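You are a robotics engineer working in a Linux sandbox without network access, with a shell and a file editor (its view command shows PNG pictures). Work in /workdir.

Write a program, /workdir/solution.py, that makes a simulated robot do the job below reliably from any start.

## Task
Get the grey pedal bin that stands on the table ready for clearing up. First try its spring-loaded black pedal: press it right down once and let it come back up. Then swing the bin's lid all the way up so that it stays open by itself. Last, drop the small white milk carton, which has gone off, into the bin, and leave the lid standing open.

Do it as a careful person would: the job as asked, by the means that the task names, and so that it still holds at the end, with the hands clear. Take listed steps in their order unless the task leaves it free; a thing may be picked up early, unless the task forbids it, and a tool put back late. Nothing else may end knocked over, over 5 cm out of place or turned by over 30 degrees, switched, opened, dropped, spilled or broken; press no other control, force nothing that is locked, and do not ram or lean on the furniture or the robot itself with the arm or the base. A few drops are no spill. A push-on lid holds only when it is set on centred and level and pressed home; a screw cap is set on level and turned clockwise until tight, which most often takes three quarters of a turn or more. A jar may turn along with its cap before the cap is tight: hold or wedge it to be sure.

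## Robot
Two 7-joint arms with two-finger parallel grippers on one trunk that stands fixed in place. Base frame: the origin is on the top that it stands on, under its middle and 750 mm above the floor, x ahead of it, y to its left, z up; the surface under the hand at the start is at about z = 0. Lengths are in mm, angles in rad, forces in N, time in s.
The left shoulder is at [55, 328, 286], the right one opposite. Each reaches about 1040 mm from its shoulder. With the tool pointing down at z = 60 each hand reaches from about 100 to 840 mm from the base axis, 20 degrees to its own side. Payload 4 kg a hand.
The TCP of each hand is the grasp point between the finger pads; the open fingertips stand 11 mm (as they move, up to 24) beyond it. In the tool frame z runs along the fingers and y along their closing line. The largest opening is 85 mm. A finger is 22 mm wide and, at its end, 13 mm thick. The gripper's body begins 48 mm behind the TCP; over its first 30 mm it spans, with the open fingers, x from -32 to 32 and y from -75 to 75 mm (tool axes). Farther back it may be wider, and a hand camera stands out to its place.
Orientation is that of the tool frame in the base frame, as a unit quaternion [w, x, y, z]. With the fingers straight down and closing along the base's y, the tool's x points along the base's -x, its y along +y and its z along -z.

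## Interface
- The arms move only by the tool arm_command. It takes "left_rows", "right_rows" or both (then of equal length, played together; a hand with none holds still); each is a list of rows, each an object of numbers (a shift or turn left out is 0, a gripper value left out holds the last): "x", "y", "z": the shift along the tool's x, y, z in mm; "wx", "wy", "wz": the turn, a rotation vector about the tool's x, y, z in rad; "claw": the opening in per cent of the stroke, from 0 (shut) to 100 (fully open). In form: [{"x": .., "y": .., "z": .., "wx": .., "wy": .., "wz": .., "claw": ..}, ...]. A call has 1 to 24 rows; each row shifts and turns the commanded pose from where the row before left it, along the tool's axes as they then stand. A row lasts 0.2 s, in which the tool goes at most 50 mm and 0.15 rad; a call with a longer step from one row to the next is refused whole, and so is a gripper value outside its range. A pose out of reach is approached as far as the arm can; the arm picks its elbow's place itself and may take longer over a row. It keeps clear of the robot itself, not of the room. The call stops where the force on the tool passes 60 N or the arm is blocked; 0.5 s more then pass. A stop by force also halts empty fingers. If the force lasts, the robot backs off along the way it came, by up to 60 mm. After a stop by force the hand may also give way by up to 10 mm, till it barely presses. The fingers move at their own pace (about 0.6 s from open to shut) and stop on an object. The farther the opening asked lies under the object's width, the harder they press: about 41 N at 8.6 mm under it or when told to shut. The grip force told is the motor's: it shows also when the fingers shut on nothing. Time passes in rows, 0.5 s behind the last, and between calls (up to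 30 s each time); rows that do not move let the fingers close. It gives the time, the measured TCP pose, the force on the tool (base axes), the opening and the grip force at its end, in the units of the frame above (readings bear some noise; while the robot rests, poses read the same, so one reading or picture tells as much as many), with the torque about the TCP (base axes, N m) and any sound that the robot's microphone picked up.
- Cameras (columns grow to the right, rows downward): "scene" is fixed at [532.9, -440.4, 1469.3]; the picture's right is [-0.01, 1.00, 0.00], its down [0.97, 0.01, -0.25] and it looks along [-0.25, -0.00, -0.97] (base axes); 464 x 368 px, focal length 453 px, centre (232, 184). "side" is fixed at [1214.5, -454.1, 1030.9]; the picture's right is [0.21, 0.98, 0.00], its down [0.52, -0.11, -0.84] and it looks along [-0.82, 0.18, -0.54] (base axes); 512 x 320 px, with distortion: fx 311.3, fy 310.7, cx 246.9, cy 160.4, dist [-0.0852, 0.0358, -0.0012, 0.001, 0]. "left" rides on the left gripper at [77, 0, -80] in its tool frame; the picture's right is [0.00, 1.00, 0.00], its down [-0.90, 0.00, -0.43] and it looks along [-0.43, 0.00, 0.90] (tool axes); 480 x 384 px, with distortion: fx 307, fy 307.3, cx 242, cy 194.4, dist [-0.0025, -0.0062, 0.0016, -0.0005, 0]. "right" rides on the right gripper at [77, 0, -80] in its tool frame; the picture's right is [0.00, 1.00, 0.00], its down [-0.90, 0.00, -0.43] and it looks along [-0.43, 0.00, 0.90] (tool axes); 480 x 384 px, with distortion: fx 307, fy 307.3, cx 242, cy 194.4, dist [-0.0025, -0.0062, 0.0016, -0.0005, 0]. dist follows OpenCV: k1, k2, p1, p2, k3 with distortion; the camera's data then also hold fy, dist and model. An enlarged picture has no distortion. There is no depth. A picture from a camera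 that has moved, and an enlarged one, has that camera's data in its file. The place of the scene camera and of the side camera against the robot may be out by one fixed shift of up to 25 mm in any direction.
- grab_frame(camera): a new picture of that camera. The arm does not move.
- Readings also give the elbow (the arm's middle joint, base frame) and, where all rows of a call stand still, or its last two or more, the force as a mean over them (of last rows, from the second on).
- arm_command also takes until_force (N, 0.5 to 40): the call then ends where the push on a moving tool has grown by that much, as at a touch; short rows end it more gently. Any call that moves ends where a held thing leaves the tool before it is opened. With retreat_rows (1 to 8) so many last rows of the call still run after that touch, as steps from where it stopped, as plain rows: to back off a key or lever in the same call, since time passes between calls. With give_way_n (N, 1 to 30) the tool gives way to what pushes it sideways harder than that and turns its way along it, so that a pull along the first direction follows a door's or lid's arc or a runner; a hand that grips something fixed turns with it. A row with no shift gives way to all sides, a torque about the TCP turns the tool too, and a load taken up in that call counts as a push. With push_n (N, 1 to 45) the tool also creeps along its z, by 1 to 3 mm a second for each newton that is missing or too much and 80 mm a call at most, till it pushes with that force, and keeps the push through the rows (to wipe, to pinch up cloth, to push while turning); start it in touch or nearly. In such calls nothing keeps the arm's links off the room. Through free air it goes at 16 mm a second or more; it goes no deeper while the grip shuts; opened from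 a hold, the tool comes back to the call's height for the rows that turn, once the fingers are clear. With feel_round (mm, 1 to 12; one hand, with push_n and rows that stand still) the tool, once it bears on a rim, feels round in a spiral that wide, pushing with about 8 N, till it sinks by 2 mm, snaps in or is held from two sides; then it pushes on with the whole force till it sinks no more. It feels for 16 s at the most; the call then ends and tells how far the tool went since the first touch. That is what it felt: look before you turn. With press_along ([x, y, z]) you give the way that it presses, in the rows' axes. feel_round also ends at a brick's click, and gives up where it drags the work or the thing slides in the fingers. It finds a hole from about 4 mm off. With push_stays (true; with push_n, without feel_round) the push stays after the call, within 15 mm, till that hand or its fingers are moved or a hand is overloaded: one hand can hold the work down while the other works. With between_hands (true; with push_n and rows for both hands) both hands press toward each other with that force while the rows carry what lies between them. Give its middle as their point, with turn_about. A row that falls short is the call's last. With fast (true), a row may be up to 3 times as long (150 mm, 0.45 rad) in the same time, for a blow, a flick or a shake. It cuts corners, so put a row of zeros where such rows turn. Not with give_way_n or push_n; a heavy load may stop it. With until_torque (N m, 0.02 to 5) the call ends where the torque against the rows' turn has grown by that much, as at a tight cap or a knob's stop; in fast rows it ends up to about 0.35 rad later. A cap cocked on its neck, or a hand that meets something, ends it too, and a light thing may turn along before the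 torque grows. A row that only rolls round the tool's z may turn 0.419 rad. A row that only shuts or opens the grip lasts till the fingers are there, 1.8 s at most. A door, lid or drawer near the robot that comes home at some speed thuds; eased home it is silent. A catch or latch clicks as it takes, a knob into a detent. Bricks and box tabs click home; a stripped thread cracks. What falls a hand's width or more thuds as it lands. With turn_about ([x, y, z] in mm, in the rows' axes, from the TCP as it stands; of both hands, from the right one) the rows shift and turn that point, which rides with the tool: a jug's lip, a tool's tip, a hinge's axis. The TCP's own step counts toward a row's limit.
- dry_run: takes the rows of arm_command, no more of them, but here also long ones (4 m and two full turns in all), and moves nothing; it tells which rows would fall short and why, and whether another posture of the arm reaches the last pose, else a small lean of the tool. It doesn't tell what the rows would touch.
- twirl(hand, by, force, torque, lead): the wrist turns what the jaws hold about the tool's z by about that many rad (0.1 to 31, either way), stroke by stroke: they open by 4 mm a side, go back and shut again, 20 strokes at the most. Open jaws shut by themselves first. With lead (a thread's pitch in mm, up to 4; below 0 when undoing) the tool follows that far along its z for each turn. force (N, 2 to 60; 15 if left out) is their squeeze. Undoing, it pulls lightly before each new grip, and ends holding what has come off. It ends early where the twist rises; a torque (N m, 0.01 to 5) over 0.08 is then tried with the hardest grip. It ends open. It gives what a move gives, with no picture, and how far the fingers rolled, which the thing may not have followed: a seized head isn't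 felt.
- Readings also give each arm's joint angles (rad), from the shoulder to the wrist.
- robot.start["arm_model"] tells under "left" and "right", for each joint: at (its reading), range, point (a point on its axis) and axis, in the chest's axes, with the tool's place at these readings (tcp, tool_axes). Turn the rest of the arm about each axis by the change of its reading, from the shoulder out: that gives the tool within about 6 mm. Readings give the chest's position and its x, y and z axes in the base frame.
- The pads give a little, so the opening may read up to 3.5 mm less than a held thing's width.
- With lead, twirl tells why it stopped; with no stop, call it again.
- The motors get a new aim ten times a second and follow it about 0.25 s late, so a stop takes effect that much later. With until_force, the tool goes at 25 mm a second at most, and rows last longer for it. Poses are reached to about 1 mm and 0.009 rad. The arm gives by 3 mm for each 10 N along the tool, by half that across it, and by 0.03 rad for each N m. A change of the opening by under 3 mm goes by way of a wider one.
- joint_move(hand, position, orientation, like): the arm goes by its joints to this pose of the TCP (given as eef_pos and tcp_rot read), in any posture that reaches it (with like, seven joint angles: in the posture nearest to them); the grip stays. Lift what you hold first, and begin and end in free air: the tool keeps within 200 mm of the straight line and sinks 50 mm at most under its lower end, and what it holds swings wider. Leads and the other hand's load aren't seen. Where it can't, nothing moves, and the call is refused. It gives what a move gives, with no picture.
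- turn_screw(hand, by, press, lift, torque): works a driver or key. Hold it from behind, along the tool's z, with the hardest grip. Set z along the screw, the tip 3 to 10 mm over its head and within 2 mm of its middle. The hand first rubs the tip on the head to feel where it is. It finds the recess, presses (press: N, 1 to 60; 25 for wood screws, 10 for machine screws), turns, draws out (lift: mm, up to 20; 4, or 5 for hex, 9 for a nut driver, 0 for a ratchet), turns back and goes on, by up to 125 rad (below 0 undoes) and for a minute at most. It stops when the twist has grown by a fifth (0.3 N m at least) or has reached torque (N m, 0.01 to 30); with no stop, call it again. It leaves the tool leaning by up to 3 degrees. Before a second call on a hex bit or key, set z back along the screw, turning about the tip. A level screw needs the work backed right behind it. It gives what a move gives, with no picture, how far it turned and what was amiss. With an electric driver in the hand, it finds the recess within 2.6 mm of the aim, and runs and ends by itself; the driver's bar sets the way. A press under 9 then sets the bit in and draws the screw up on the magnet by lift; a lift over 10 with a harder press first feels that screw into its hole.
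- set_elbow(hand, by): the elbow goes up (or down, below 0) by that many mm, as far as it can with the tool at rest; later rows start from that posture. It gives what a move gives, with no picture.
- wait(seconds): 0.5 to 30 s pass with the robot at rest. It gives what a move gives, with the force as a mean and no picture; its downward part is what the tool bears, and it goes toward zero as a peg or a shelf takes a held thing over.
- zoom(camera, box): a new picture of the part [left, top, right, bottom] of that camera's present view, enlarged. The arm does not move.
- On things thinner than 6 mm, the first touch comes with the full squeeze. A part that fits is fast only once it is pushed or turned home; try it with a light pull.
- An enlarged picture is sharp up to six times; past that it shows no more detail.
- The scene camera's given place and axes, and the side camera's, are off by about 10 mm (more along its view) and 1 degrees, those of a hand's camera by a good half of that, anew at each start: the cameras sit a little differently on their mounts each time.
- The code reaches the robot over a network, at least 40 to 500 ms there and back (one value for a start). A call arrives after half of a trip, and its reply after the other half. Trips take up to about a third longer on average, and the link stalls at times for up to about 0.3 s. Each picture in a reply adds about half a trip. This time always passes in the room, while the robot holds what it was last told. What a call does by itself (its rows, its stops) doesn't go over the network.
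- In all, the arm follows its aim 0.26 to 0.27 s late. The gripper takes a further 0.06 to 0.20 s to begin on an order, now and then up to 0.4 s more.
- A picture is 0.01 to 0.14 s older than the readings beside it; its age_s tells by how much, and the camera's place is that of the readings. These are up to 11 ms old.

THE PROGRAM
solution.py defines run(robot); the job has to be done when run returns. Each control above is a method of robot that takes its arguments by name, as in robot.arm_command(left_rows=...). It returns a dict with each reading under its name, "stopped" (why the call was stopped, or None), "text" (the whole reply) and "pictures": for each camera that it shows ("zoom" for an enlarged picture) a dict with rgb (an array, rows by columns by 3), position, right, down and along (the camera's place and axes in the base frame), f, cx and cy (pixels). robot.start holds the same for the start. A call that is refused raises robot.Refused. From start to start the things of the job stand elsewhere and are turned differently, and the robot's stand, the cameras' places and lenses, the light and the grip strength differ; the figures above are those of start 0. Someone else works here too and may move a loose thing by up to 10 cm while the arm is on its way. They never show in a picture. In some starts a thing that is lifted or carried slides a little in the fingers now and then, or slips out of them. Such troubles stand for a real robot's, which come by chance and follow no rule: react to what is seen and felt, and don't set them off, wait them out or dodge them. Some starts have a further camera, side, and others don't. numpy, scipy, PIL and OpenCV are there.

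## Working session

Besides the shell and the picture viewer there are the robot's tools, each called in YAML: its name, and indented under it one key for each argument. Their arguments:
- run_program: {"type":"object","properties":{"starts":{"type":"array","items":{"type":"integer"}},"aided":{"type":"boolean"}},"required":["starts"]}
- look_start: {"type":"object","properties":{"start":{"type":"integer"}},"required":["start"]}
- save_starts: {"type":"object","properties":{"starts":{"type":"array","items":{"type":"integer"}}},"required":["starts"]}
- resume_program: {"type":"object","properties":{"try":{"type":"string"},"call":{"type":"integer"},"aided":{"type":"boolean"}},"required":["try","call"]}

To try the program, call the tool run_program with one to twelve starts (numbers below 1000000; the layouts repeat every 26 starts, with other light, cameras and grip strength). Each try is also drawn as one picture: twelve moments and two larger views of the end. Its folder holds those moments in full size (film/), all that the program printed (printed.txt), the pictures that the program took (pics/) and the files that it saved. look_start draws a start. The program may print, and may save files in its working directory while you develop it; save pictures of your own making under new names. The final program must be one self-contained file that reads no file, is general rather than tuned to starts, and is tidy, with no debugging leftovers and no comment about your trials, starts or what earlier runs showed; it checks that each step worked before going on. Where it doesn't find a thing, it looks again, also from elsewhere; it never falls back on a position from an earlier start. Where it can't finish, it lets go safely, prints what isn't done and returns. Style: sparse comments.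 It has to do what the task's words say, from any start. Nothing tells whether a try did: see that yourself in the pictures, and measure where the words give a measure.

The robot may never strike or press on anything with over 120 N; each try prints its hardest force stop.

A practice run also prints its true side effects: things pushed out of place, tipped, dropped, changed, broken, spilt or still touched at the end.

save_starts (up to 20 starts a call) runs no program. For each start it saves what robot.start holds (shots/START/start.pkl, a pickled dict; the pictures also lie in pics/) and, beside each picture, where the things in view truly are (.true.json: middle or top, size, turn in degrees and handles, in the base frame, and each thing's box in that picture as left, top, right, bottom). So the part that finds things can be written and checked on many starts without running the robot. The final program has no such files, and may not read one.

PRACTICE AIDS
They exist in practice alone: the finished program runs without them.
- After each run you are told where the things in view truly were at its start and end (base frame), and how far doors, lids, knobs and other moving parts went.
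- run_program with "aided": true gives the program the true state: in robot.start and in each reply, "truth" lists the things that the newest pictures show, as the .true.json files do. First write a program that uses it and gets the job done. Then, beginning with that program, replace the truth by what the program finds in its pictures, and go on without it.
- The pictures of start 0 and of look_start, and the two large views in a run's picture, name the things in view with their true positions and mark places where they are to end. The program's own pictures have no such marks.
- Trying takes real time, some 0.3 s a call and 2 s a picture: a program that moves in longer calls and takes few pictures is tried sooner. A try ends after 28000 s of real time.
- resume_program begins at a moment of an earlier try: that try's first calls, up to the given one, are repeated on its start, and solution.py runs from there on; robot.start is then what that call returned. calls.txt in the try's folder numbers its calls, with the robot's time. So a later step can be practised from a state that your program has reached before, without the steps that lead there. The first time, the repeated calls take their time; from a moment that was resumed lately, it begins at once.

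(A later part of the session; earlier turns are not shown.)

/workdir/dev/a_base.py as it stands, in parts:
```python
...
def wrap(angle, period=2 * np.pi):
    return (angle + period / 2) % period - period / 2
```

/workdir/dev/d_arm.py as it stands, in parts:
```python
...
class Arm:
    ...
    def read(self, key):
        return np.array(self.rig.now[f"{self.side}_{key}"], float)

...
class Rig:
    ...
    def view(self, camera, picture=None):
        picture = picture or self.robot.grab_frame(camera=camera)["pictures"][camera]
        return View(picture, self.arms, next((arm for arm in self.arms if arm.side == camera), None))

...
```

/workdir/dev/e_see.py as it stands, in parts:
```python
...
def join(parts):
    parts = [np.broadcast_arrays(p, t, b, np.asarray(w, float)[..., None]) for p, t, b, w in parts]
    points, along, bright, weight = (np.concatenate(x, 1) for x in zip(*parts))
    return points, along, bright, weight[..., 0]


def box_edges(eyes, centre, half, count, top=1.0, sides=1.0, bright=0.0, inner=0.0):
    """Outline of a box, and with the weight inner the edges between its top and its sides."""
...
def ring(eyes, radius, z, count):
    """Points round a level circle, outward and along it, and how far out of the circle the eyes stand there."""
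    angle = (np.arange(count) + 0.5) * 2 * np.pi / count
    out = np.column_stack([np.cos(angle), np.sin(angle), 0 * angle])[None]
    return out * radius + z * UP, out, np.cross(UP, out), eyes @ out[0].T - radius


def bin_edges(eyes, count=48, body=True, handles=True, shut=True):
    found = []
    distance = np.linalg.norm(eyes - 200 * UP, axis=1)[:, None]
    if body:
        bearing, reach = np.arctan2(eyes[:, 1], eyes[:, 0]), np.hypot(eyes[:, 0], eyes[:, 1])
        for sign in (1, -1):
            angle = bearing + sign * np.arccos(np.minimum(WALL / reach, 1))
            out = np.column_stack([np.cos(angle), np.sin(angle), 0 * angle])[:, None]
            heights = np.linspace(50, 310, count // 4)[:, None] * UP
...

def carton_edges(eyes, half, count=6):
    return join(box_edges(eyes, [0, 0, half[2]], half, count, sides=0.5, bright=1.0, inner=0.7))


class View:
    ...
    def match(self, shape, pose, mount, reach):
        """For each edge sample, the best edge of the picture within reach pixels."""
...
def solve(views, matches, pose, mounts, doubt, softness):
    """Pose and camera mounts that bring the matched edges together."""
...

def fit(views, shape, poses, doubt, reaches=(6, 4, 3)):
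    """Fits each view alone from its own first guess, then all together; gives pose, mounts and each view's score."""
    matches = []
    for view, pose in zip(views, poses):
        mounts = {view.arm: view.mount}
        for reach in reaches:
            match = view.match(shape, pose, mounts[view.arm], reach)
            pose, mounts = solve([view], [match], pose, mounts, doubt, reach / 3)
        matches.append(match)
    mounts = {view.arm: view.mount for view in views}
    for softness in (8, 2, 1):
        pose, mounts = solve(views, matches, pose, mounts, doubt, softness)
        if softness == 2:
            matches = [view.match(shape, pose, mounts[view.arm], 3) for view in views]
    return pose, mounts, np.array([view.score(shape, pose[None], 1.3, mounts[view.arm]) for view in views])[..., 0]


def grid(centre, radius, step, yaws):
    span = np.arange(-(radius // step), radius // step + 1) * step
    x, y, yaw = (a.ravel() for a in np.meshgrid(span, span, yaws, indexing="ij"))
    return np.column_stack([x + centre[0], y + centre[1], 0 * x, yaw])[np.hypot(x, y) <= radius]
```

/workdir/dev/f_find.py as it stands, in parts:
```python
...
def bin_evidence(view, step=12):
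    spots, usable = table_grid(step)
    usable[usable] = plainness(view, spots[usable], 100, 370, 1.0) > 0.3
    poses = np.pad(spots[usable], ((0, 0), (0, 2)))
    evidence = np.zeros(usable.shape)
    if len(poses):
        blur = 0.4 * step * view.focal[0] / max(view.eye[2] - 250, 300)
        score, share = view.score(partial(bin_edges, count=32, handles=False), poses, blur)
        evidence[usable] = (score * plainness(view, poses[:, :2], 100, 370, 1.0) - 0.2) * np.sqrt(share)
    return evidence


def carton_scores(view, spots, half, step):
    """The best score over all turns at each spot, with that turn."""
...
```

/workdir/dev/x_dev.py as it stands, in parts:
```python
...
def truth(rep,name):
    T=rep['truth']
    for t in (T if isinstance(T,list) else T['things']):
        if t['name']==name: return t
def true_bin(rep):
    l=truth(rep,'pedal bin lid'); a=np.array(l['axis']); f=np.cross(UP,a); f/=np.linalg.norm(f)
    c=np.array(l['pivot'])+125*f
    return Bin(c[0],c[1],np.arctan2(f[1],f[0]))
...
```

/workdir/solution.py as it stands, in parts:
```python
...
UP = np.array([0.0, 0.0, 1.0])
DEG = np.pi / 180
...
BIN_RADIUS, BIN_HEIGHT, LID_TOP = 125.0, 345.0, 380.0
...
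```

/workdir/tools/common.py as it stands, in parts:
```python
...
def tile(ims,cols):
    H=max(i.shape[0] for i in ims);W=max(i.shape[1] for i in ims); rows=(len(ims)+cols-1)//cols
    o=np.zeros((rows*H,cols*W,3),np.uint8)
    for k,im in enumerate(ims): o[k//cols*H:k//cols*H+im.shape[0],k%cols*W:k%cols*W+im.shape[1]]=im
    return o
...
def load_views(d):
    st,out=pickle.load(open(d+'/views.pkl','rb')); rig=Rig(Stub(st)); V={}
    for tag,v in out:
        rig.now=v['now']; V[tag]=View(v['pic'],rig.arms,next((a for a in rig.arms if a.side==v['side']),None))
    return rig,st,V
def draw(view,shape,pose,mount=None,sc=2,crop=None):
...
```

View /workdir/view/a.png

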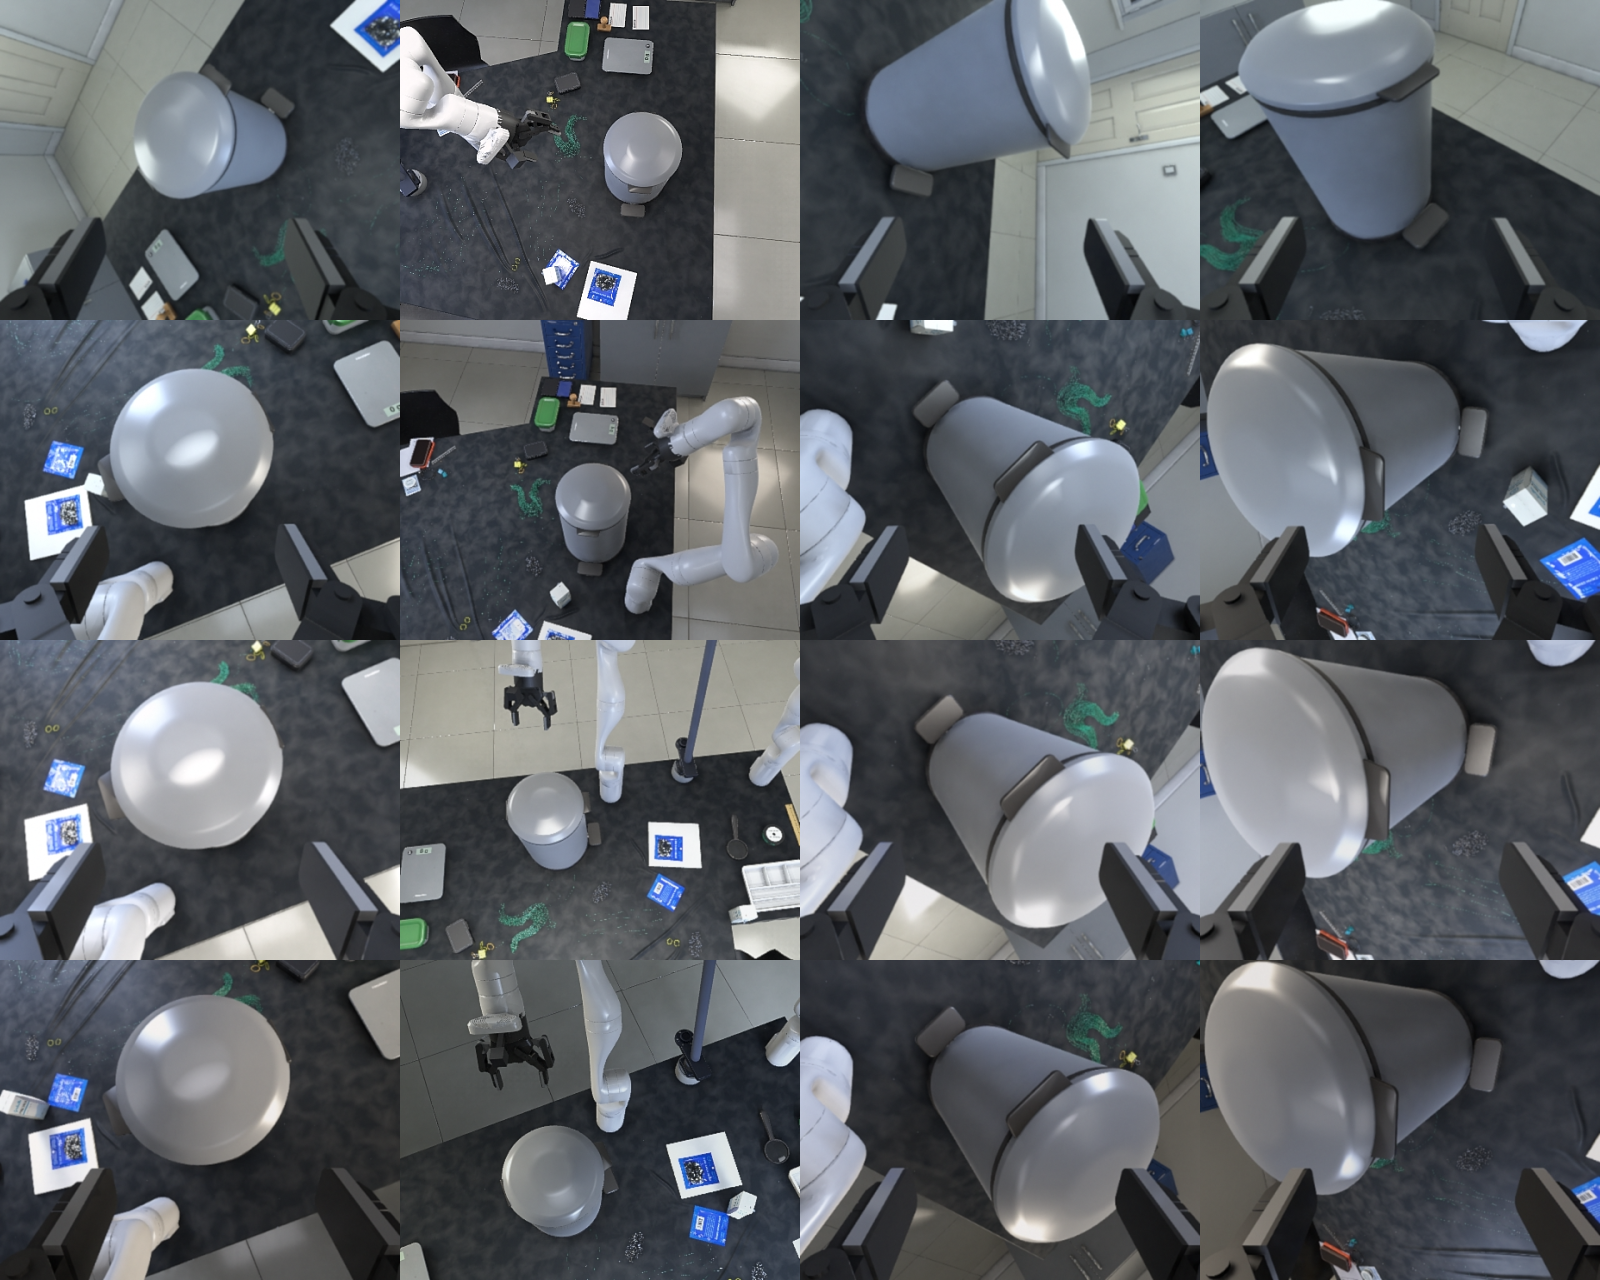

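```bash
cd /workdir; head -28 runs/007_start9/printed.txt | cut -c1-200; echo ======; head -28 runs/007_start3/printed.txt | cut -c1-160; tail -12 runs/007_start3/printed.txt | cut -c1-250
```

```text
shut t 1.4 p [373.8, -335.7, 390.0] F [0.7, 1.2, 0.6] w 0.0 q [1.995, -0.686, 1.086, 1.62, 0.62, 1.831, 2.3] stop None | 
pedal 20.50078535132907 -58.23785189846613 39.565314276802916 -18.18795516952343 [16.64 16.64 16.63 16.63] [ 0.65  0.69  0.86  2.11 -0.05  1.08  2.25]
above t 7.2 p [262.9, -409.8, 127.3] F [0.6, -0.8, 0.6] w 0.0 q [0.653, 0.691, 0.853, 2.114, -0.049, 1.075, 2.244] stop None | 
near t 8.3 p [263.2, -410.3, 76.7] F [0.0, 0.0, 0.5] w 0.0 q [0.586, 0.806, 0.759, 2.135, -0.117, 0.941, 2.244] stop None | 
dz 4.6 [-0.4 -0.4 -0.3] None 
dz 0.9 [-0.3 -0.9 -0.8] None 
dz -1.6 [-0.2 -0.4 -0.2] None 
dz -3.4 [-1.2 -0.5  2.2] None 
dz -4.4 [0.5 2.5 6.3] None 
dz -6.6 [ 0.9  1.9 13.9] None 
dz -11.9 [ 1.3  7.5 14.4] None 
dz -14.2 [ 2.3  6.6 12. ] None 
dz -16.7 [ 3.4  6.9 11.6] None 
dz -19.0 [ 2.7  7.3 11.6] None 
dz -21.9 [ 3.2  5.4 10.7] None 
dz -24.8 [ 2.7  2.7 10.2] None 
dz -26.4 [3.2 2.7 8.9] None 
dz -28.9 [ 2.9 -0.1  7.8] None 
dz -32.3 [ 2.2 -2.5  7.7] None 
dz -33.2 [ 1.6 -3.4  8.3] None 
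dz -34.0 [-0.4 -4.6 18.2] None 
dz -34.7 [-1.2 -4.2 29.7] None 
dz -35.6 [ 0.4 -5.  45.5] None 
back t 29.2 p [261.6, -409.7, 111.8] F [-0.2, 0.4, 0.5] w 0.0 q [0.614, 0.702, 0.81, 2.135, -0.065, 1.018, 2.248] stop None | heard: thud
lid 18.00031231178544 -33.981747775334185 -24.771791732264656 3.4836834915675077 4.9999008767791935 -90.0 [1.31 1.59 1.69 1.92 0.08 1.55 0.12] [0.74 0.94 2.07 1.86 0.63 0.63 0.23]
OFF None [ 1.3   1.34  1.42  1.92  0.23  1.59 -0.21] [1.31 1.59 1.69 1.92 0.08 1.55 0.12]
lid 17.977336007037916 -33.981747775334185 -24.771791732264656 3.4836834915675077 4.9999008767791935 -90.0 [1.32 1.55 1.65 1.92 0.11 1.55 0.07] [0.75 0.91 2.05 1.86 0.7  0.65 0.17]
before t 44.5 p [263.9, -360.6, 321.3] F [-0.2, -0.1, 0.0] w 0.0 q [1.314, 1.513, 1.611, 1.918, 0.127, 1.56, 0.017] stop None | 
======
shut t 1.5 p [373.9, 335.6, 390.1] F [-0.2, -0.3, 0.1] w 0.0 q [1.904, -0.581, 1.162, 1.62, 0.536, 1.749, 2.435] stop None | 
pedal 25.676409797251754 -42.208173768704256 27.761334635690385 14.607446725923742 [24.59 24.59 24.66 20.03] [ 2.5  -1.13  2.11  1.12  1.38  1.51  0.64]
above t 8.9 p [659.6, 603.0, 128.3] F [-0.6, 0.9, -0.7] w 0.0 q [2.498, -1.133, 2.108, 1.115, 1.386, 1.511, 0.641] stop None | 
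near t 10.1 p [659.2, 603.3, 77.9] F [0.1, 0.4, 0.7] w 0.0 q [2.498, -1.199, 2.135, 1.154, 1.431, 1.452, 0.576] stop None | 
dz 4.5 [0.1 0.4 0. ] None 
dz 0.8 [ 0.   0.  -0.3] None 
dz -1.5 [ 0.3 -0.7 -1.6] None 
dz -2.1 [ 0.8 -1.9  2.5] None 
dz -2.9 [ 0.1 -1.4  6.9] None 
dz -3.4 [-0.7 -3.5 14.9] None 
dz -10.2 [ 1.7 -2.4 13.9] None 
dz -14.5 [ 4.8 -1.2 13. ] None 
dz -16.7 [ 6.4 -1.5 11.7] None 
dz -19.7 [ 6.9 -1.4 10.8] None 
dz -22.6 [ 5.4 -0.7 10.1] None heard: click
dz -24.7 [ 5.3 -0.3  9. ] None 
dz -27.7 [ 2.9 -1.3  7.6] None 
dz -30.5 [ 0.7 -0.2  6.9] None 
dz -31.9 [-3.2 -1.8  9.7] None 
dz -32.0 [-4.1 -1.9 11.3] None 
dz -32.3 [-7.2 -2.1 17.8] None 
dz -32.5 [-11.   -4.2  26.5] None 
dz -32.7 [-10.2  -4.5  35.9] None 
dz -32.8 [-13.8  -2.8  50. ] None 
back t 32.5 p [657.2, 599.7, 90.9] F [-0.7, -0.4, 0.0] w 0.0 q [2.489, -1.189, 2.101, 1.14, 1.417, 1.485, 0.613] stop None | heard: thud
lid 17.77074083933463 -37.331962384178595 -36.53951940397694 9.814038438032838 -21.83153051400854 90.0 [ 0.46  1.47  1.27  0.86  0.49  1.38 -0.2 ] [0.17 0.55 1.
before t 51.9 p [690.2, 562.6, 318.9] F [-0.4, -0.1, 0.7] w 0.0 q [0.45, 1.456, 1.222, 0.852, 0.534, 1.393, -0.218] stop None | 
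0 [ 0.2 -0.4 -0.7] err [-1.55  1.63 -1.  ] q [ 0.5   1.44  1.26  1.1   0.54  1.21 -0.29] dq [-0.   -0.01 -0.03  0.01  0.03  0.   -0.02] cl [24.27] None 
32 [ 0.2  0.2 -0.9] err [ 1.09 -1.04  1.03] q [0.48 1.06 1.25 1.07 0.58 1.2  0.  ] dq [-0.01 -0.02 -0.04 -0.01  0.05  0.01 -0.02] cl [23.79] None 
40 [ 0.9  0.3 -0.3] err [-0.39  1.47 -1.43] q [0.47 0.99 1.28 1.08 0.56 1.18 0.08] dq [-0.   -0.01 -0.02  0.01  0.02 -0.   -0.01] cl [21.63] None 
48 [-0.2  0.7  0.1] err [0.47 0.6  1.91] q [0.44 0.91 1.26 1.05 0.55 1.19 0.15] dq [-0.01 -0.01 -0.02 -0.01  0.02  0.01 -0.01] cl [24.39] None 
   lid 47.1
56 [-0.8 -0.6 -0.1] err [-0.38 -1.41 -0.26] q [0.42 0.83 1.25 1.05 0.55 1.18 0.22] dq [-0.   -0.01 -0.03 -0.    0.02  0.01 -0.01] cl [25.11] None 
64 [ 0.1 -0.5 -0.1] err [ 1.08  0.22 -1.4 ] q [0.38 0.77 1.24 1.04 0.55 1.17 0.27] dq [-0.01 -0.01 -0.03  0.    0.03  0.01 -0.02] cl [25.54] None 
72 [0.  0.8 0.6] err [-1.38  1.34  0.45] q [0.34 0.69 1.22 1.04 0.54 1.16 0.34] dq [-0.01 -0.01 -0.03  0.    0.03  0.   -0.02] cl [25.5] None 
80 [-0.2  0.7  0. ] err [ 0.28 -0.52 -0.45] q [0.29 0.63 1.2  1.04 0.52 1.15 0.4 ] dq [-0.   -0.01 -0.03  0.01  0.03  0.   -0.02] cl [28.93] None 
   lid 78.9
88 [-0.6  0.2  0.1] err [ 0.39  0.35 -0.81] q [0.22 0.58 1.17 1.03 0.49 1.14 0.47] dq [-0.02 -0.01 -0.04 -0.01  0.03  0.01 -0.02] cl [29.74] None 
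96 [ 3.4 -3.3  1.6] err [ 4.34 -4.48  1.03] q [0.17 0.54 1.14 1.03 0.47 1.13 0.54] dq [-0.01 -0.01 -0.04 -0.01  0.03  0.02 -0.01] cl [37.76] None 
{'name': 'pedal bin lid', 'centre': [447.0, 826.0, 474.0], 'handles': [[449.0, 824.0, 610.0]], 'moves': 'turns', 'axis': [-0.71, -0.7, 0.0], 'pivot': [463.0, 810.0, 349.0], 'now': 94.0, 'shut_open': [0.0, 94.0]}
```

```bash
cd /workdir; cat >> dev/f_find.py <<'E'


def place(view, shape, centre, radius, yaws, step=8):
    """The pose near the centre at which the shape shows best."""
    poses = grid(centre, radius, step, yaws)
    blur = 0.4 * step * view.focal[0] / max(np.linalg.norm(view.eye - [centre[0], centre[1], 200]), 200)
    score, share = view.score(shape, poses, blur)
    return poses[np.argmax(score * np.sqrt(share))]


BIN_BODY, BIN_HANDLES = partial(bin_edges, handles=False), partial(bin_edges, count=60, body=False)
BIN_DOUBT, YAWS = np.array([100, 100, 1, 1]), np.arange(0, 360, 4) * DEG


def bin_body(view, centre, radius):
    """Where the bin's round body shows near the centre, and how well."""
    pose, _, scores = fit([view], BIN_BODY, [place(view, BIN_BODY, centre, radius, [0])], BIN_DOUBT, (8, 5, 3))
    return pose, scores[0, 0] * min(2 * scores[0, 1], 1)


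def facing_evidence(view, pose):
    """How much the view speaks for pedal and lid tab at each turn of the bin."""
    poses = np.column_stack([np.tile(pose[:3], (len(YAWS), 1)), YAWS])
    score, share = view.score(BIN_HANDLES, poses, 1.5 if view.arm else 1.0, contrast=0.15)
    return (score - 0.2) * np.sqrt(share)
E
cat > tools/t1.py <<'E'
exec(open('tools/common.py').read())
for i in (12,22,45,88):
    rig,st,V=load_views(f'runs/009_start{i}'); b=true_bin(st); rng=np.random.default_rng(i)
    for k in V:
        if 'carton' in k: continue
        t=time.time(); pose,s=bin_body(V[k],b.centre[:2]+rng.normal(0,30,2),100)
        e=facing_evidence(V[k],pose); j=e.argmax(); d=wrap(YAWS-b.yaw)
        print(i,k.ljust(12),'err',pose[:3]-b.centre,'s %.2f'%s,'yaw err %4d'%(d[j]/DEG),'true %.2f other %.2f'%(e[np.abs(d)<0.15].max(),e[np.abs(d)>0.5].max()),'%.1fs'%(time.time()-t))
E
timeout 300 python3 tools/t1.py
```

```text
12 start_scene  err [-14.62  11.73   0.01] s 0.94 yaw err    9 true 0.13 other 0.23 0.4s
12 start_right  err [-73.75  -2.28   0.  ] s 0.00 yaw err   45 true -0.00 other -0.00 0.1s
12 start_left   err [  3.85 -19.43  -0.  ] s 0.08 yaw err -142 true -0.00 other 0.09 0.2s
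12 start_side   err [-28.57   6.29  -0.  ] s 0.78 yaw err   -3 true 0.52 other 0.19 0.2s
12 bin0         err [-2.11  6.41 -0.05] s 0.81 yaw err   -3 true 0.49 other 0.10 0.2s
12 scene1       err [-14.55  10.81   0.01] s 0.94 yaw err    9 true 0.10 other 0.24 0.2s
12 bin1         err [ 6.39 -7.13 -0.19] s 0.69 yaw err   -3 true 0.37 other 0.34 0.2s
12 bin2         err [-0.51 -1.95 -0.13] s 0.70 yaw err   -3 true 0.51 other 0.24 0.2s
22 start_scene  err [23.75 25.54  0.  ] s 0.33 yaw err    6 true 0.37 other 0.14 0.2s
22 start_right  err [13.01  2.2  -0.  ] s 0.05 yaw err    2 true 0.10 other 0.04 0.2s
22 start_left   err [-52.58 -72.04   0.  ] s 0.00 yaw err  -90 true -0.00 other -0.00 0.1s
22 start_side   err [-0.43 18.32  0.02] s 0.83 yaw err   -2 true 0.32 other 0.10 0.2s
22 bin0         err [-3.33  4.11 -0.  ] s 0.38 yaw err   -2 true 0.47 other 0.09 0.2s
22 scene1       err [17.18 25.84  0.03] s 0.77 yaw err    2 true 0.35 other 0.17 0.2s
22 bin1         err [-12.17  17.94   0.1 ] s 0.17 yaw err -141 true 0.01 other 0.33 0.2s
22 bin2         err [-0.61  0.67 -0.16] s 0.28 yaw err   -2 true 0.24 other 0.18 0.3s
45 start_scene  err [-29.03  -4.22   0.01] s 0.80 yaw err   54 true 0.10 other 0.16 0.2s
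45 start_right  err [2.89 3.43 0.  ] s 0.05 yaw err    2 true 0.32 other 0.05 0.2s
45 start_left   err [-100.45  -16.13    0.  ] s 0.00 yaw err  -90 true -0.00 other -0.00 0.1s
45 start_side   err [-20.64 -13.62   0.02] s 0.83 yaw err   -2 true 0.44 other 0.19 0.3s
45 bin0         err [-1.18 -2.8   0.16] s 0.96 yaw err   -2 true 0.36 other 0.17 0.2s
45 scene1       err [-28.71  -2.75   0.01] s 0.80 yaw err   49 true 0.17 other 0.23 0.2s
45 bin1         err [3.74 6.8  0.07] s 0.82 yaw err  130 true 0.17 other 0.29 0.2s
45 bin2         err [-6.85  1.39  0.05] s 0.80 yaw err   -2 true 0.54 other 0.39 0.2s
88 start_scene  err [9.16 6.39 0.06] s 0.80 yaw err   26 true 0.23 other 0.10 0.2s
88 start_right  err [-8.1   4.55  0.01] s 0.30 yaw err    2 true 0.27 other 0.02 0.3s
88 start_left   err [-107.87    3.73    0.  ] s 0.00 yaw err  -90 true -0.00 other -0.00 0.1s
88 start_side   err [16.45  1.33  0.04] s 0.83 yaw err    6 true 0.55 other 0.17 0.3s
88 bin0         err [-2.48 -8.88  0.36] s 0.95 yaw err   -5 true 0.22 other 0.17 0.3s
88 scene1       err [11.74  5.71  0.06] s 0.85 yaw err   42 true 0.16 other 0.19 0.3s
88 bin1         err [8.41 4.21 0.32] s 0.83 yaw err -162 true 0.30 other 0.36 0.3s
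88 bin2         err [-7.94  8.49  0.13] s 0.83 yaw err    2 true 0.43 other 0.34 0.3s
```

```bash
cd /workdir; sed -i 's/^MOUNT_DOUBT = .*/MOUNT_DOUBT = np.array([5.0, 5.0, 10.0, 0.012, 0.012, 0.012])/' dev/e_see.py
cat > tools/t2.py <<'E'
exec(open('tools/common.py').read())
ims=[]
for i in (22,):
    rig,st,V=load_views(f'runs/009_start{i}'); b=true_bin(st); rng=np.random.default_rng(i)
    for k in ('bin0','bin1','bin2'):
        p0=place(V[k],BIN_BODY,b.centre[:2]+rng.normal(0,30,2),100,[0])
        pose,m,s=fit([V[k]],BIN_BODY,[p0],BIN_DOUBT,(8,5,3))
        print(k,p0[:3]-b.centre,pose[:3]-b.centre,m[V[k].arm],s)
        ims.append(draw(V[k],BIN_BODY,pose,m[V[k].arm],sc=1.3))
cv2.imwrite('view/a.png',tile(ims,3))
E
timeout 300 python3 tools/t2.py
```

```text
bin0 [-1.93 11.88  0.  ] [0.82 9.64 0.02] [ 0.06  0.07  1.69 -0.    0.    0.  ] [[0.21 1.  ]]
bin1 [-7.07 -2.68  0.  ] [-6.73 15.94  0.04] [-0.44 -0.42  3.16  0.01 -0.01 -0.  ] [[0.18 0.9 ]]
bin2 [ 3.42 -8.04  0.  ] [ 2.41 -6.94 -0.18] [ -2.12   1.46 -14.24   0.     0.01   0.  ] [[0.8  0.93]]
```

View /workdir/view/a.png

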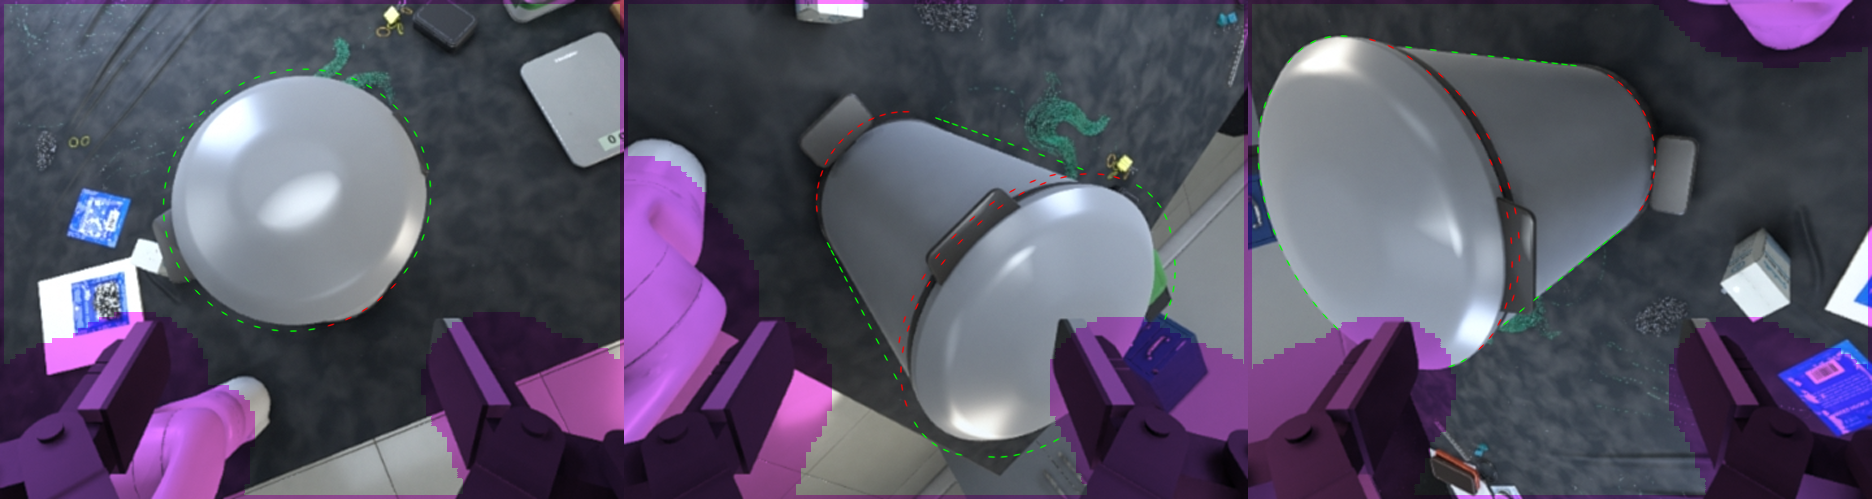

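```bash
cd /workdir; python3 - <<'E'
import re
s=open('dev/e_see.py').read()
s=s.replace('''def fit(views, shape, poses, doubt, reaches=(6, 4, 3)):''','''def fit(views, shape, guesses, doubt, reaches=(6, 4, 3)):''')
s=s.replace('''    for view, pose in zip(views, poses):
        mounts = {view.arm: view.mount}
''','''    for view, (pose, mount) in zip(views, guesses):
        mounts = {view.arm: mount}
''')
open('dev/e_see.py','w').write(s)
s=open('dev/f_find.py').read()
a=s.index('def place('); b=s.index('BIN_BODY, ')
s=s[:a]+'''def place(view, shape, centre, radius, yaws, step=8):
    """A first guess of pose and camera mount: where near the centre the shape shows best."""
    poses, best = grid(centre, radius, step, yaws), (-1.0,)
    blur = 0.4 * step * view.focal[0] / max(np.linalg.norm(view.eye - [centre[0], centre[1], 200]), 200)
    reach = round(2.5 * view.arm.doubt[2] / step) if view.arm else 0
    for k in range(-reach, reach + 1):
        mount = view.mount + [0, 0, k * step, 0, 0, 0]
        score, share = view.score(shape, poses, blur, mount)
        score *= np.sqrt(share)
        if score.max() > best[0]:
            best = score.max(), poses[score.argmax()], mount
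    return best[1:]


'''+s[b:]
s=s.replace('''    pose, _, scores = fit([view], BIN_BODY, [place(view, BIN_BODY, centre, radius, [0])], BIN_DOUBT, (8, 5, 3))
    return pose, scores[0, 0] * min(2 * scores[0, 1], 1)''','''    pose, mounts, scores = fit([view], BIN_BODY, [place(view, BIN_BODY, centre, radius, [0])], BIN_DOUBT)
    return pose, mounts[view.arm], scores[0, 0] * min(2 * scores[0, 1], 1)''')
s=s.replace('def facing_evidence(view, pose):','def facing_evidence(view, pose, mount):').replace('1.5 if view.arm else 1.0, contrast=0.15)','1.5 if view.arm else 1.0, mount, 0.15)')
open('dev/f_find.py','w').write(s)
s=open('tools/t1.py').read().replace('pose,s=','pose,m,s=').replace('V[k],pose)','V[k],pose,m)').replace("'s %.2f'%s","'mz %.0f s %.2f'%(m[2],s)").replace("if 'carton' in k: continue","if 'carton' in k or k in('start_left','start_right'): continue")
open('tools/t1.py','w').write(s)
E
timeout 300 python3 tools/t1.py
```

```text
12 start_scene  err [-14.26  12.33   0.  ] mz 2 s 0.94 yaw err   -3 true 0.30 other 0.26 0.3s
12 start_side   err [-24.77   6.25  -0.  ] mz -0 s 0.79 yaw err   -3 true 0.48 other 0.32 0.2s
12 bin0         err [-2.12  6.36 -0.02] mz -2 s 0.81 yaw err    0 true 0.49 other 0.11 0.5s
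12 scene1       err [-14.79  12.71   0.  ] mz 2 s 0.94 yaw err   -3 true 0.28 other 0.27 0.3s
12 bin1         err [  4.78 -10.59  -0.1 ] mz -6 s 0.69 yaw err    0 true 0.44 other 0.12 0.6s
12 bin2         err [-0.46 -3.08 -0.06] mz -4 s 0.73 yaw err  108 true 0.47 other 0.54 0.5s
22 start_scene  err [23.5  24.71  0.  ] mz 3 s 0.33 yaw err   -2 true 0.36 other 0.23 0.2s
22 start_side   err [-4.47 17.89  0.01] mz 5 s 0.84 yaw err    2 true 0.37 other 0.12 0.2s
22 bin0         err [-0.76  3.01 -0.  ] mz -0 s 0.45 yaw err   -2 true 0.44 other 0.13 0.6s
22 scene1       err [17.87 21.7   0.01] mz 7 s 0.77 yaw err   -2 true 0.41 other 0.18 0.2s
22 bin1         err [-1.97  0.97 -0.22] mz -18 s 0.84 yaw err -134 true 0.20 other 0.32 0.4s
22 bin2         err [ 2.34 -6.73 -0.18] mz -14 s 0.81 yaw err    2 true 0.39 other 0.38 0.5s
45 start_scene  err [-29.34  -2.88   0.  ] mz 2 s 0.81 yaw err   -2 true 0.33 other 0.23 0.4s
45 start_side   err [-25.55 -13.96   0.01] mz 5 s 0.81 yaw err    6 true 0.48 other 0.20 0.3s
45 bin0         err [ 0.62 -2.67  0.05] mz 5 s 0.96 yaw err   -2 true 0.55 other 0.28 0.4s
45 scene1       err [-27.95   0.14   0.  ] mz 2 s 0.79 yaw err    2 true 0.50 other 0.16 0.2s
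45 bin1         err [3.83 6.12 0.02] mz 2 s 0.82 yaw err -145 true 0.23 other 0.27 0.5s
45 bin2         err [-6.5   0.57  0.02] mz 2 s 0.80 yaw err    2 true 0.46 other 0.43 0.5s
88 start_scene  err [8.99 7.79 0.02] mz 15 s 0.80 yaw err   -2 true 0.34 other 0.17 0.2s
88 start_side   err [14.02  4.63  0.02] mz 14 s 0.82 yaw err    2 true 0.57 other 0.18 0.3s
88 bin0         err [ 0.94 -8.71  0.11] mz 11 s 0.95 yaw err   -2 true 0.22 other 0.21 0.4s
88 scene1       err [8.15 7.58 0.02] mz 15 s 0.85 yaw err   -2 true 0.30 other 0.21 0.2s
88 bin1         err [8.42 0.18 0.11] mz 9 s 0.83 yaw err -145 true 0.24 other 0.25 0.4s
88 bin2         err [-6.76  7.31  0.05] mz 4 s 0.83 yaw err   -2 true 0.42 other 0.32 0.5s
```

```bash
cd /workdir; python3 - <<'E'
s=open('dev/e_see.py').read()
a=s.index('def bin_edges('); b=s.index('def carton_edges(')
s=s[:a]+'''def body_edges(eyes, count=48, shut=True):
    """The round parts of the bin: wall, foot ring, the dark band at its top, and the lid if it is shut."""
    found = []
    distance = np.linalg.norm(eyes - 200 * UP, axis=1)[:, None]
    bearing, reach = np.arctan2(eyes[:, 1], eyes[:, 0]), np.hypot(eyes[:, 0], eyes[:, 1])
    for sign in (1, -1):
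        angle = bearing + sign * np.arccos(np.minimum(WALL / reach, 1))
        out = np.column_stack([np.cos(angle), np.sin(angle), 0 * angle])[:, None]
        heights = np.linspace(50, 310, count // 4)[:, None] * UP
        found.append((out * WALL + heights, UP, 0.0, np.clip((reach[:, None] - 150) / 80, 0, 1)))
    for radius, z, way, least in [(WALL, 24, 1, 0.15), (123.5, 337.5, -1, 0.2)] + [(125, 348, 1, 0)] * shut:
        points, out, along, facing = ring(eyes, radius, z, count)
        found.append((points, along, way * UP - 0.3 * out * (least == 0), facing > least * distance))
    # The lid's outline runs along a ring where the slopes above and below it face different ways.
    for radius, z, below, above in [(125, 355.5, 0, 0.97), (109.5, 370.5, 0.97, 5.5)] * shut:
        points, out, along, facing = ring(eyes, radius, z, count)
        height = eyes[:, 2:] - z
        found.append((points, along, 0.0, (facing + below * height < 0) & (facing + above * height > 0)))
    return join(found)


def handle_edges(eyes, count=5, shut=True, axis=None):
    """Pedal and lid tab, where the body does not hide them; with axis, only the edges along it."""
    boxes = [([150, 0, 36.5], [21, 45, 9])] + [([134, 0, 352], [10, 35, 2])] * shut
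    points, along, bright, weight = join([e for box in boxes for e in box_edges(eyes, *box, count)])
    sight = eyes[:, None] - points
    near = np.maximum(-(points * sight)[..., :2].sum(-1) / (sight[..., :2] ** 2).sum(-1), 0)
    near = np.clip((BIN_HEIGHT + 18 - points[..., 2]) / sight[..., 2], 0, near)
    passes = np.linalg.norm((points + near[..., None] * sight)[..., :2], axis=-1)
    weight = weight * (passes > BIN_RADIUS + 1) * (points[..., 0] > 125)
    return points, along, bright, weight if axis is None else weight * along[..., axis]


def bin_edges(eyes, shut=True):
    points, along, bright, weight = body_edges(eyes, shut=shut)
    behind_handles = (points[..., 0] > 0.92 * WALL) & bright.any(-1)
    return join([(points, along, bright, weight * ~behind_handles), handle_edges(eyes, shut=shut)])


'''+s[b:]
open('dev/e_see.py','w').write(s)
s=open('dev/f_find.py').read()
s=s.replace("partial(bin_edges, count=32, handles=False)","partial(body_edges, count=32)")
s=s.replace("BIN_BODY, BIN_HANDLES = partial(bin_edges, handles=False), partial(bin_edges, count=60, body=False)\n","")
s=s.replace("BIN_BODY","body_edges")
a=s.index("    score, share = view.score(BIN_HANDLES")
s=s[:a]+'''    (lengthwise, share), (crosswise, _) = (view.score(partial(handle_edges, axis=axis), poses, 1.5 if view.arm else 1.0,
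                                                      mount, 0.15) for axis in (0, 1))
    return (np.sqrt(lengthwise * crosswise) - 0.15) * np.sqrt(share)
'''
open('dev/f_find.py','w').write(s)
E
timeout 300 python3 tools/t1.py
cat > tools/t2.py <<'E'
exec(open('tools/common.py').read())
ims=[]
for i in (22,):
    rig,st,V=load_views(f'runs/009_start{i}'); b=true_bin(st); rng=np.random.default_rng(i)
    for k in ('bin0',)*3:
        p0=place(V[k],body_edges,b.centre[:2]+rng.normal(0,30,2),100,[0])
        pose,m,s=fit([V[k]],body_edges,[p0],BIN_DOUBT)
        print(k,p0[0][:3]-b.centre,p0[1],pose[:3]-b.centre,m[V[k].arm],s)
E
timeout 300 python3 tools/t2.py
```

```text
12 start_scene  err [-14.26  12.33   0.  ] mz 2 s 0.94 yaw err   -3 true 0.49 other 0.24 0.2s
12 start_side   err [-24.77   6.25  -0.  ] mz -0 s 0.79 yaw err   -3 true 0.66 other 0.29 0.2s
12 bin0         err [-2.12  6.36 -0.02] mz -2 s 0.81 yaw err    0 true 0.72 other 0.12 0.5s
12 scene1       err [-14.79  12.71   0.  ] mz 2 s 0.94 yaw err   -3 true 0.49 other 0.24 0.2s
12 bin1         err [  4.78 -10.59  -0.1 ] mz -6 s 0.69 yaw err    0 true 0.59 other 0.29 0.5s
12 bin2         err [-0.46 -3.08 -0.06] mz -4 s 0.73 yaw err    0 true 0.57 other 0.22 0.5s
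22 start_scene  err [23.5  24.71  0.  ] mz 3 s 0.33 yaw err   -2 true 0.37 other 0.25 0.2s
22 start_side   err [-4.47 17.89  0.01] mz 5 s 0.84 yaw err    2 true 0.51 other 0.23 0.2s
22 bin0         err [-0.76  3.01 -0.  ] mz -0 s 0.45 yaw err   -2 true 0.48 other 0.14 0.5s
22 scene1       err [17.87 21.7   0.01] mz 7 s 0.77 yaw err   -2 true 0.41 other 0.23 0.3s
22 bin1         err [-1.97  0.97 -0.22] mz -18 s 0.84 yaw err    2 true 0.37 other 0.23 0.5s
22 bin2         err [ 2.34 -6.73 -0.18] mz -14 s 0.81 yaw err    2 true 0.43 other 0.32 0.4s
45 start_scene  err [-29.34  -2.88   0.  ] mz 2 s 0.81 yaw err   -2 true 0.32 other 0.32 0.2s
45 start_side   err [-25.55 -13.96   0.01] mz 5 s 0.81 yaw err    2 true 0.62 other 0.26 0.3s
45 bin0         err [ 0.62 -2.67  0.05] mz 5 s 0.96 yaw err   -2 true 0.61 other 0.18 0.6s
45 scene1       err [-27.95   0.14   0.  ] mz 2 s 0.79 yaw err    2 true 0.54 other 0.21 0.3s
45 bin1         err [3.83 6.12 0.02] mz 2 s 0.82 yaw err   -2 true 0.35 other 0.20 0.6s
45 bin2         err [-6.5   0.57  0.02] mz 2 s 0.80 yaw err    2 true 0.49 other 0.15 0.6s
88 start_scene  err [8.99 7.79 0.02] mz 15 s 0.80 yaw err   -2 true 0.42 other 0.17 0.3s
88 start_side   err [14.02  4.63  0.02] mz 14 s 0.82 yaw err    2 true 0.60 other 0.22 0.3s
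88 bin0         err [ 0.94 -8.71  0.11] mz 11 s 0.95 yaw err   -2 true 0.35 other 0.19 0.5s
88 scene1       err [8.15 7.58 0.02] mz 15 s 0.85 yaw err   -2 true 0.41 other 0.28 0.2s
88 bin1         err [8.42 0.18 0.11] mz 9 s 0.83 yaw err    2 true 0.39 other 0.23 0.5s
88 bin2         err [-6.76  7.31  0.05] mz 4 s 0.83 yaw err   -2 true 0.60 other 0.35 0.5s
bin0 [ 6.07 11.88  0.  ] [  0.   0. -16.   0.   0.   0.] [-1.6   6.11 -0.  ] [-0.01 -0.01 -0.27  0.   -0.   -0.  ] [[0.32 1.  ]]
bin0 [0.93 5.32 0.  ] [  0.   0. -16.   0.   0.   0.] [-0.88  3.27 -0.  ] [-0.01 -0.01 -0.18  0.    0.   -0.  ] [[0.43 1.  ]]
bin0 [3.42 7.96 0.  ] [  0.   0. -16.   0.   0.   0.] [-0.76  3.01 -0.  ] [-0.01 -0.01 -0.17  0.    0.   -0.  ] [[0.45 1.  ]]
```

```bash
cd /workdir; cat > tools/t2.py <<'E'
exec(open('tools/common.py').read())
rig,st,V=load_views(f'runs/009_start22'); b=true_bin(st); rng=np.random.default_rng(22); v=V['bin0']
pose,m=place(v,body_edges,b.centre[:2]+rng.normal(0,30,2),100,[0]); mounts={v.arm:m}; ims=[draw(v,body_edges,pose,m,sc=1.3)]
for reach in (6,4,3):
    mt=v.match(body_edges,pose,mounts[v.arm],reach); pose,mounts=solve([v],[mt],pose,mounts,BIN_DOUBT,reach/3); print(len(mt[0]),mt[3].sum(),pose,mounts[v.arm])
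ims.append(draw(v,body_edges,pose,mounts[v.arm],sc=1.3))
mounts={v.arm:v.mount}
for s in (8,2,1):
    pose,mounts=solve([v],[mt],pose,mounts,BIN_DOUBT,s); print(pose,mounts[v.arm])
cv2.imwrite('view/a.png',tile(ims,3))
E
timeout 300 python3 tools/t2.py
```

```text
45 45.0 [ 247.98 -563.92   -0.      0.31] [-0.02 -0.02 -0.08 -0.    0.01 -0.  ]
23 18.399269145448855 [ 249.01 -562.23   -0.      0.09] [-0.01 -0.01 -0.32  0.   -0.   -0.  ]
22 19.45982800860285 [ 247.83 -563.3    -0.     -0.13] [-0.01 -0.01 -0.25  0.    0.   -0.  ]
[ 248.92 -564.78    0.     -0.11] [ 0.    0.01  0.18  0.    0.   -0.  ]
[ 248.2  -563.81    0.     -0.12] [ 0.   -0.    0.04  0.    0.   -0.  ]
[ 247.73 -563.32    0.     -0.13] [ 0.   -0.    0.02  0.    0.   -0.  ]
```

```bash
cd /workdir; python3 - <<'E'
s=open('dev/f_find.py').read()
s=s.replace("BIN_DOUBT, YAWS = np.array([100, 100, 1, 1]), np.arange(0, 360, 4) * DEG","YAWS = np.arange(0, 360, 4) * DEG")
s=s.replace("[place(view, body_edges, centre, radius, [0])], BIN_DOUBT)","[place(view, body_edges, centre, radius, [0])], [100, 100, 1, 1e-3])")
open('dev/f_find.py','w').write(s)
E
timeout 300 python3 tools/t1.py | grep -E 'bin|scene1'
cat > tools/t2.py <<'E'
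exec(open('tools/common.py').read())
for i in (12,22,45,88):
    rig,st,V=load_views(f'runs/009_start{i}'); b=true_bin(st); rng=np.random.default_rng(i)
    vs=[V[k] for k in('bin0','bin1','bin2')]; G=[]
    for v in vs:
        p,m,s=bin_body(v,b.centre[:2]+rng.normal(0,10,2),50); p[3]=b.yaw+0.06; G.append((p,m))
    pose,ms,sc=fit(vs,bin_edges,G,[100,100,1,0.1],(4,3))
    print(i,pose[:3]-b.centre,wrap(pose[3]-b.yaw)/DEG,ms[v.arm]*[1,1,1,57,57,57],sc.ravel(),[round(float(facing_evidence(v,pose,ms[v.arm]).max()),2) for v in vs])
    v.arm.mount=ms[v.arm]; v.arm.doubt=MOUNT_DOUBT/5; mt=truth(st,'milk carton'); m=np.array(mt['centre']); G=[]
    vs=[V['carton0'],V['carton1']]; t=time.time()
    for v in vs:
        g=grid(m[:2]+rng.normal(0,30,2),130,5,[0])[:,:2]; best,yaw=carton_scores(v,g,STANDING,5); k=best.argmax(); G.append((np.r_[g[k],0,yaw[k]],v.mount)); print('   ',g[k]-m[:2],best[k],wrap(yaw[k]/DEG-90-mt['yaw'],180),best[np.linalg.norm(g-g[k],axis=1)>50].max())
    G[1][0][3]=G[0][0][3]+wrap(G[1][0][3]-G[0][0][3],np.pi)
    pose,ms,sc=fit(vs,partial(carton_edges,half=STANDING),G,[100,100,4,0.5]); print('  ',pose[:3]-m+[0,0,62],wrap(pose[3]/DEG-90-mt['yaw'],180),sc.ravel(),time.time()-t)
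E
timeout 300 python3 tools/t2.py
```

```text
12 bin0         err [-2.55  6.23 -0.02] mz -2 s 0.81 yaw err    0 true 0.72 other 0.12 0.6s
12 scene1       err [-16.11  12.35   0.  ] mz 2 s 0.94 yaw err   -3 true 0.50 other 0.25 0.2s
12 bin1         err [ 4.61 -6.16 -0.11] mz -6 s 0.72 yaw err    0 true 0.64 other 0.28 0.6s
12 bin2         err [-0.85 -1.39 -0.06] mz -5 s 0.76 yaw err    0 true 0.61 other 0.23 0.7s
22 bin0         err [ 3.57  6.53 -0.16] mz -16 s 0.94 yaw err   -2 true 0.54 other 0.21 0.5s
22 scene1       err [17.74 21.68  0.01] mz 7 s 0.78 yaw err   -2 true 0.41 other 0.22 0.3s
22 bin1         err [-2.    0.7  -0.23] mz -19 s 0.84 yaw err    2 true 0.35 other 0.23 0.6s
22 bin2         err [ 2.5  -6.87 -0.18] mz -14 s 0.80 yaw err   -2 true 0.43 other 0.31 0.7s
45 bin0         err [ 0.39 -2.69  0.05] mz 5 s 0.96 yaw err   -2 true 0.62 other 0.18 0.5s
45 scene1       err [-28.63  -0.94   0.  ] mz 2 s 0.79 yaw err   -2 true 0.55 other 0.22 0.3s
45 bin1         err [3.86 6.09 0.02] mz 2 s 0.82 yaw err   -2 true 0.36 other 0.20 0.6s
45 bin2         err [-6.53  0.63  0.02] mz 2 s 0.80 yaw err    2 true 0.49 other 0.16 0.6s
88 bin0         err [ 1.02 -8.52  0.11] mz 11 s 0.95 yaw err   -2 true 0.35 other 0.18 0.5s
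88 scene1       err [9.35 6.8  0.02] mz 14 s 0.85 yaw err   -2 true 0.40 other 0.27 0.3s
88 bin1         err [ 8.37 -0.08  0.12] mz 9 s 0.85 yaw err    2 true 0.39 other 0.23 0.6s
88 bin2         err [-6.84  7.3   0.05] mz 4 s 0.83 yaw err   -2 true 0.59 other 0.36 0.6s
12 [0.86 0.26 0.16] 0.3475332168563701 [ 3.15 -2.85 -3.8   0.24  0.17 -0.4 ] [0.76 1.   0.73 0.91 0.8  0.94] [0.72, 0.66, 0.61]
    [1.19 0.38] 0.8144982827679607 -7.0 0.28920724810464515
    [ 1.77 -0.04] 0.8162536445206107 -7.0 0.44256520155248086
   [ 1.39  0.28 -0.11] -0.5415026286467537 [0.79 1.   0.91 1.  ] 0.4953930377960205
22 [-0.38  0.27  0.2 ] 1.5381772291239264 [  4.12   1.45 -18.45   0.18   0.49   0.43] [0.77 1.   0.71 0.92 0.76 0.94] [0.61, 0.34, 0.5]
    [-1.68  2.87] 0.9164596218780059 -4.0 0.40785573585933255
    [-0.66 -1.03] 0.8169518229759914 -4.0 0.2860080138813151
   [-1.72  1.22 -0.48] -0.9048541357308295 [0.98 1.   0.83 1.  ] 0.5679309368133545
45 [-0.02 -0.45  0.  ] 3.025932818077198 [ 0.02  7.    5.86  0.66 -0.04  0.08] [0.73 1.   0.63 0.92 0.67 0.91] [0.61, 0.41, 0.49]
    [-4.05  0.69] 0.8294427587200004 0.0 0.3649681775087439
    [-1.76 -0.94] 0.6750470476412183 0.0 0.4263923298194881
   [-2.53  0.83 -1.6 ] 0.18536191183562778 [0.84 1.   0.7  1.  ] 0.9444382190704346
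88 [-0.24  0.63  0.47] 0.574373746213016 [-6.31  1.96  8.84 -1.01  0.01  0.  ] [0.75 1.   0.79 0.92 0.84 0.92] [0.36, 0.31, 0.42]
    [-1.38 -0.25] 0.8473198331420849 -1.0 0.31189027951187914
    [ 0.   -1.99] 0.916336240723404 -1.0 0.4251059332091759
   [-2.17  1.01 -1.24] -0.19670075992382863 [0.85 1.   0.78 1.  ] 0.694890022277832
```

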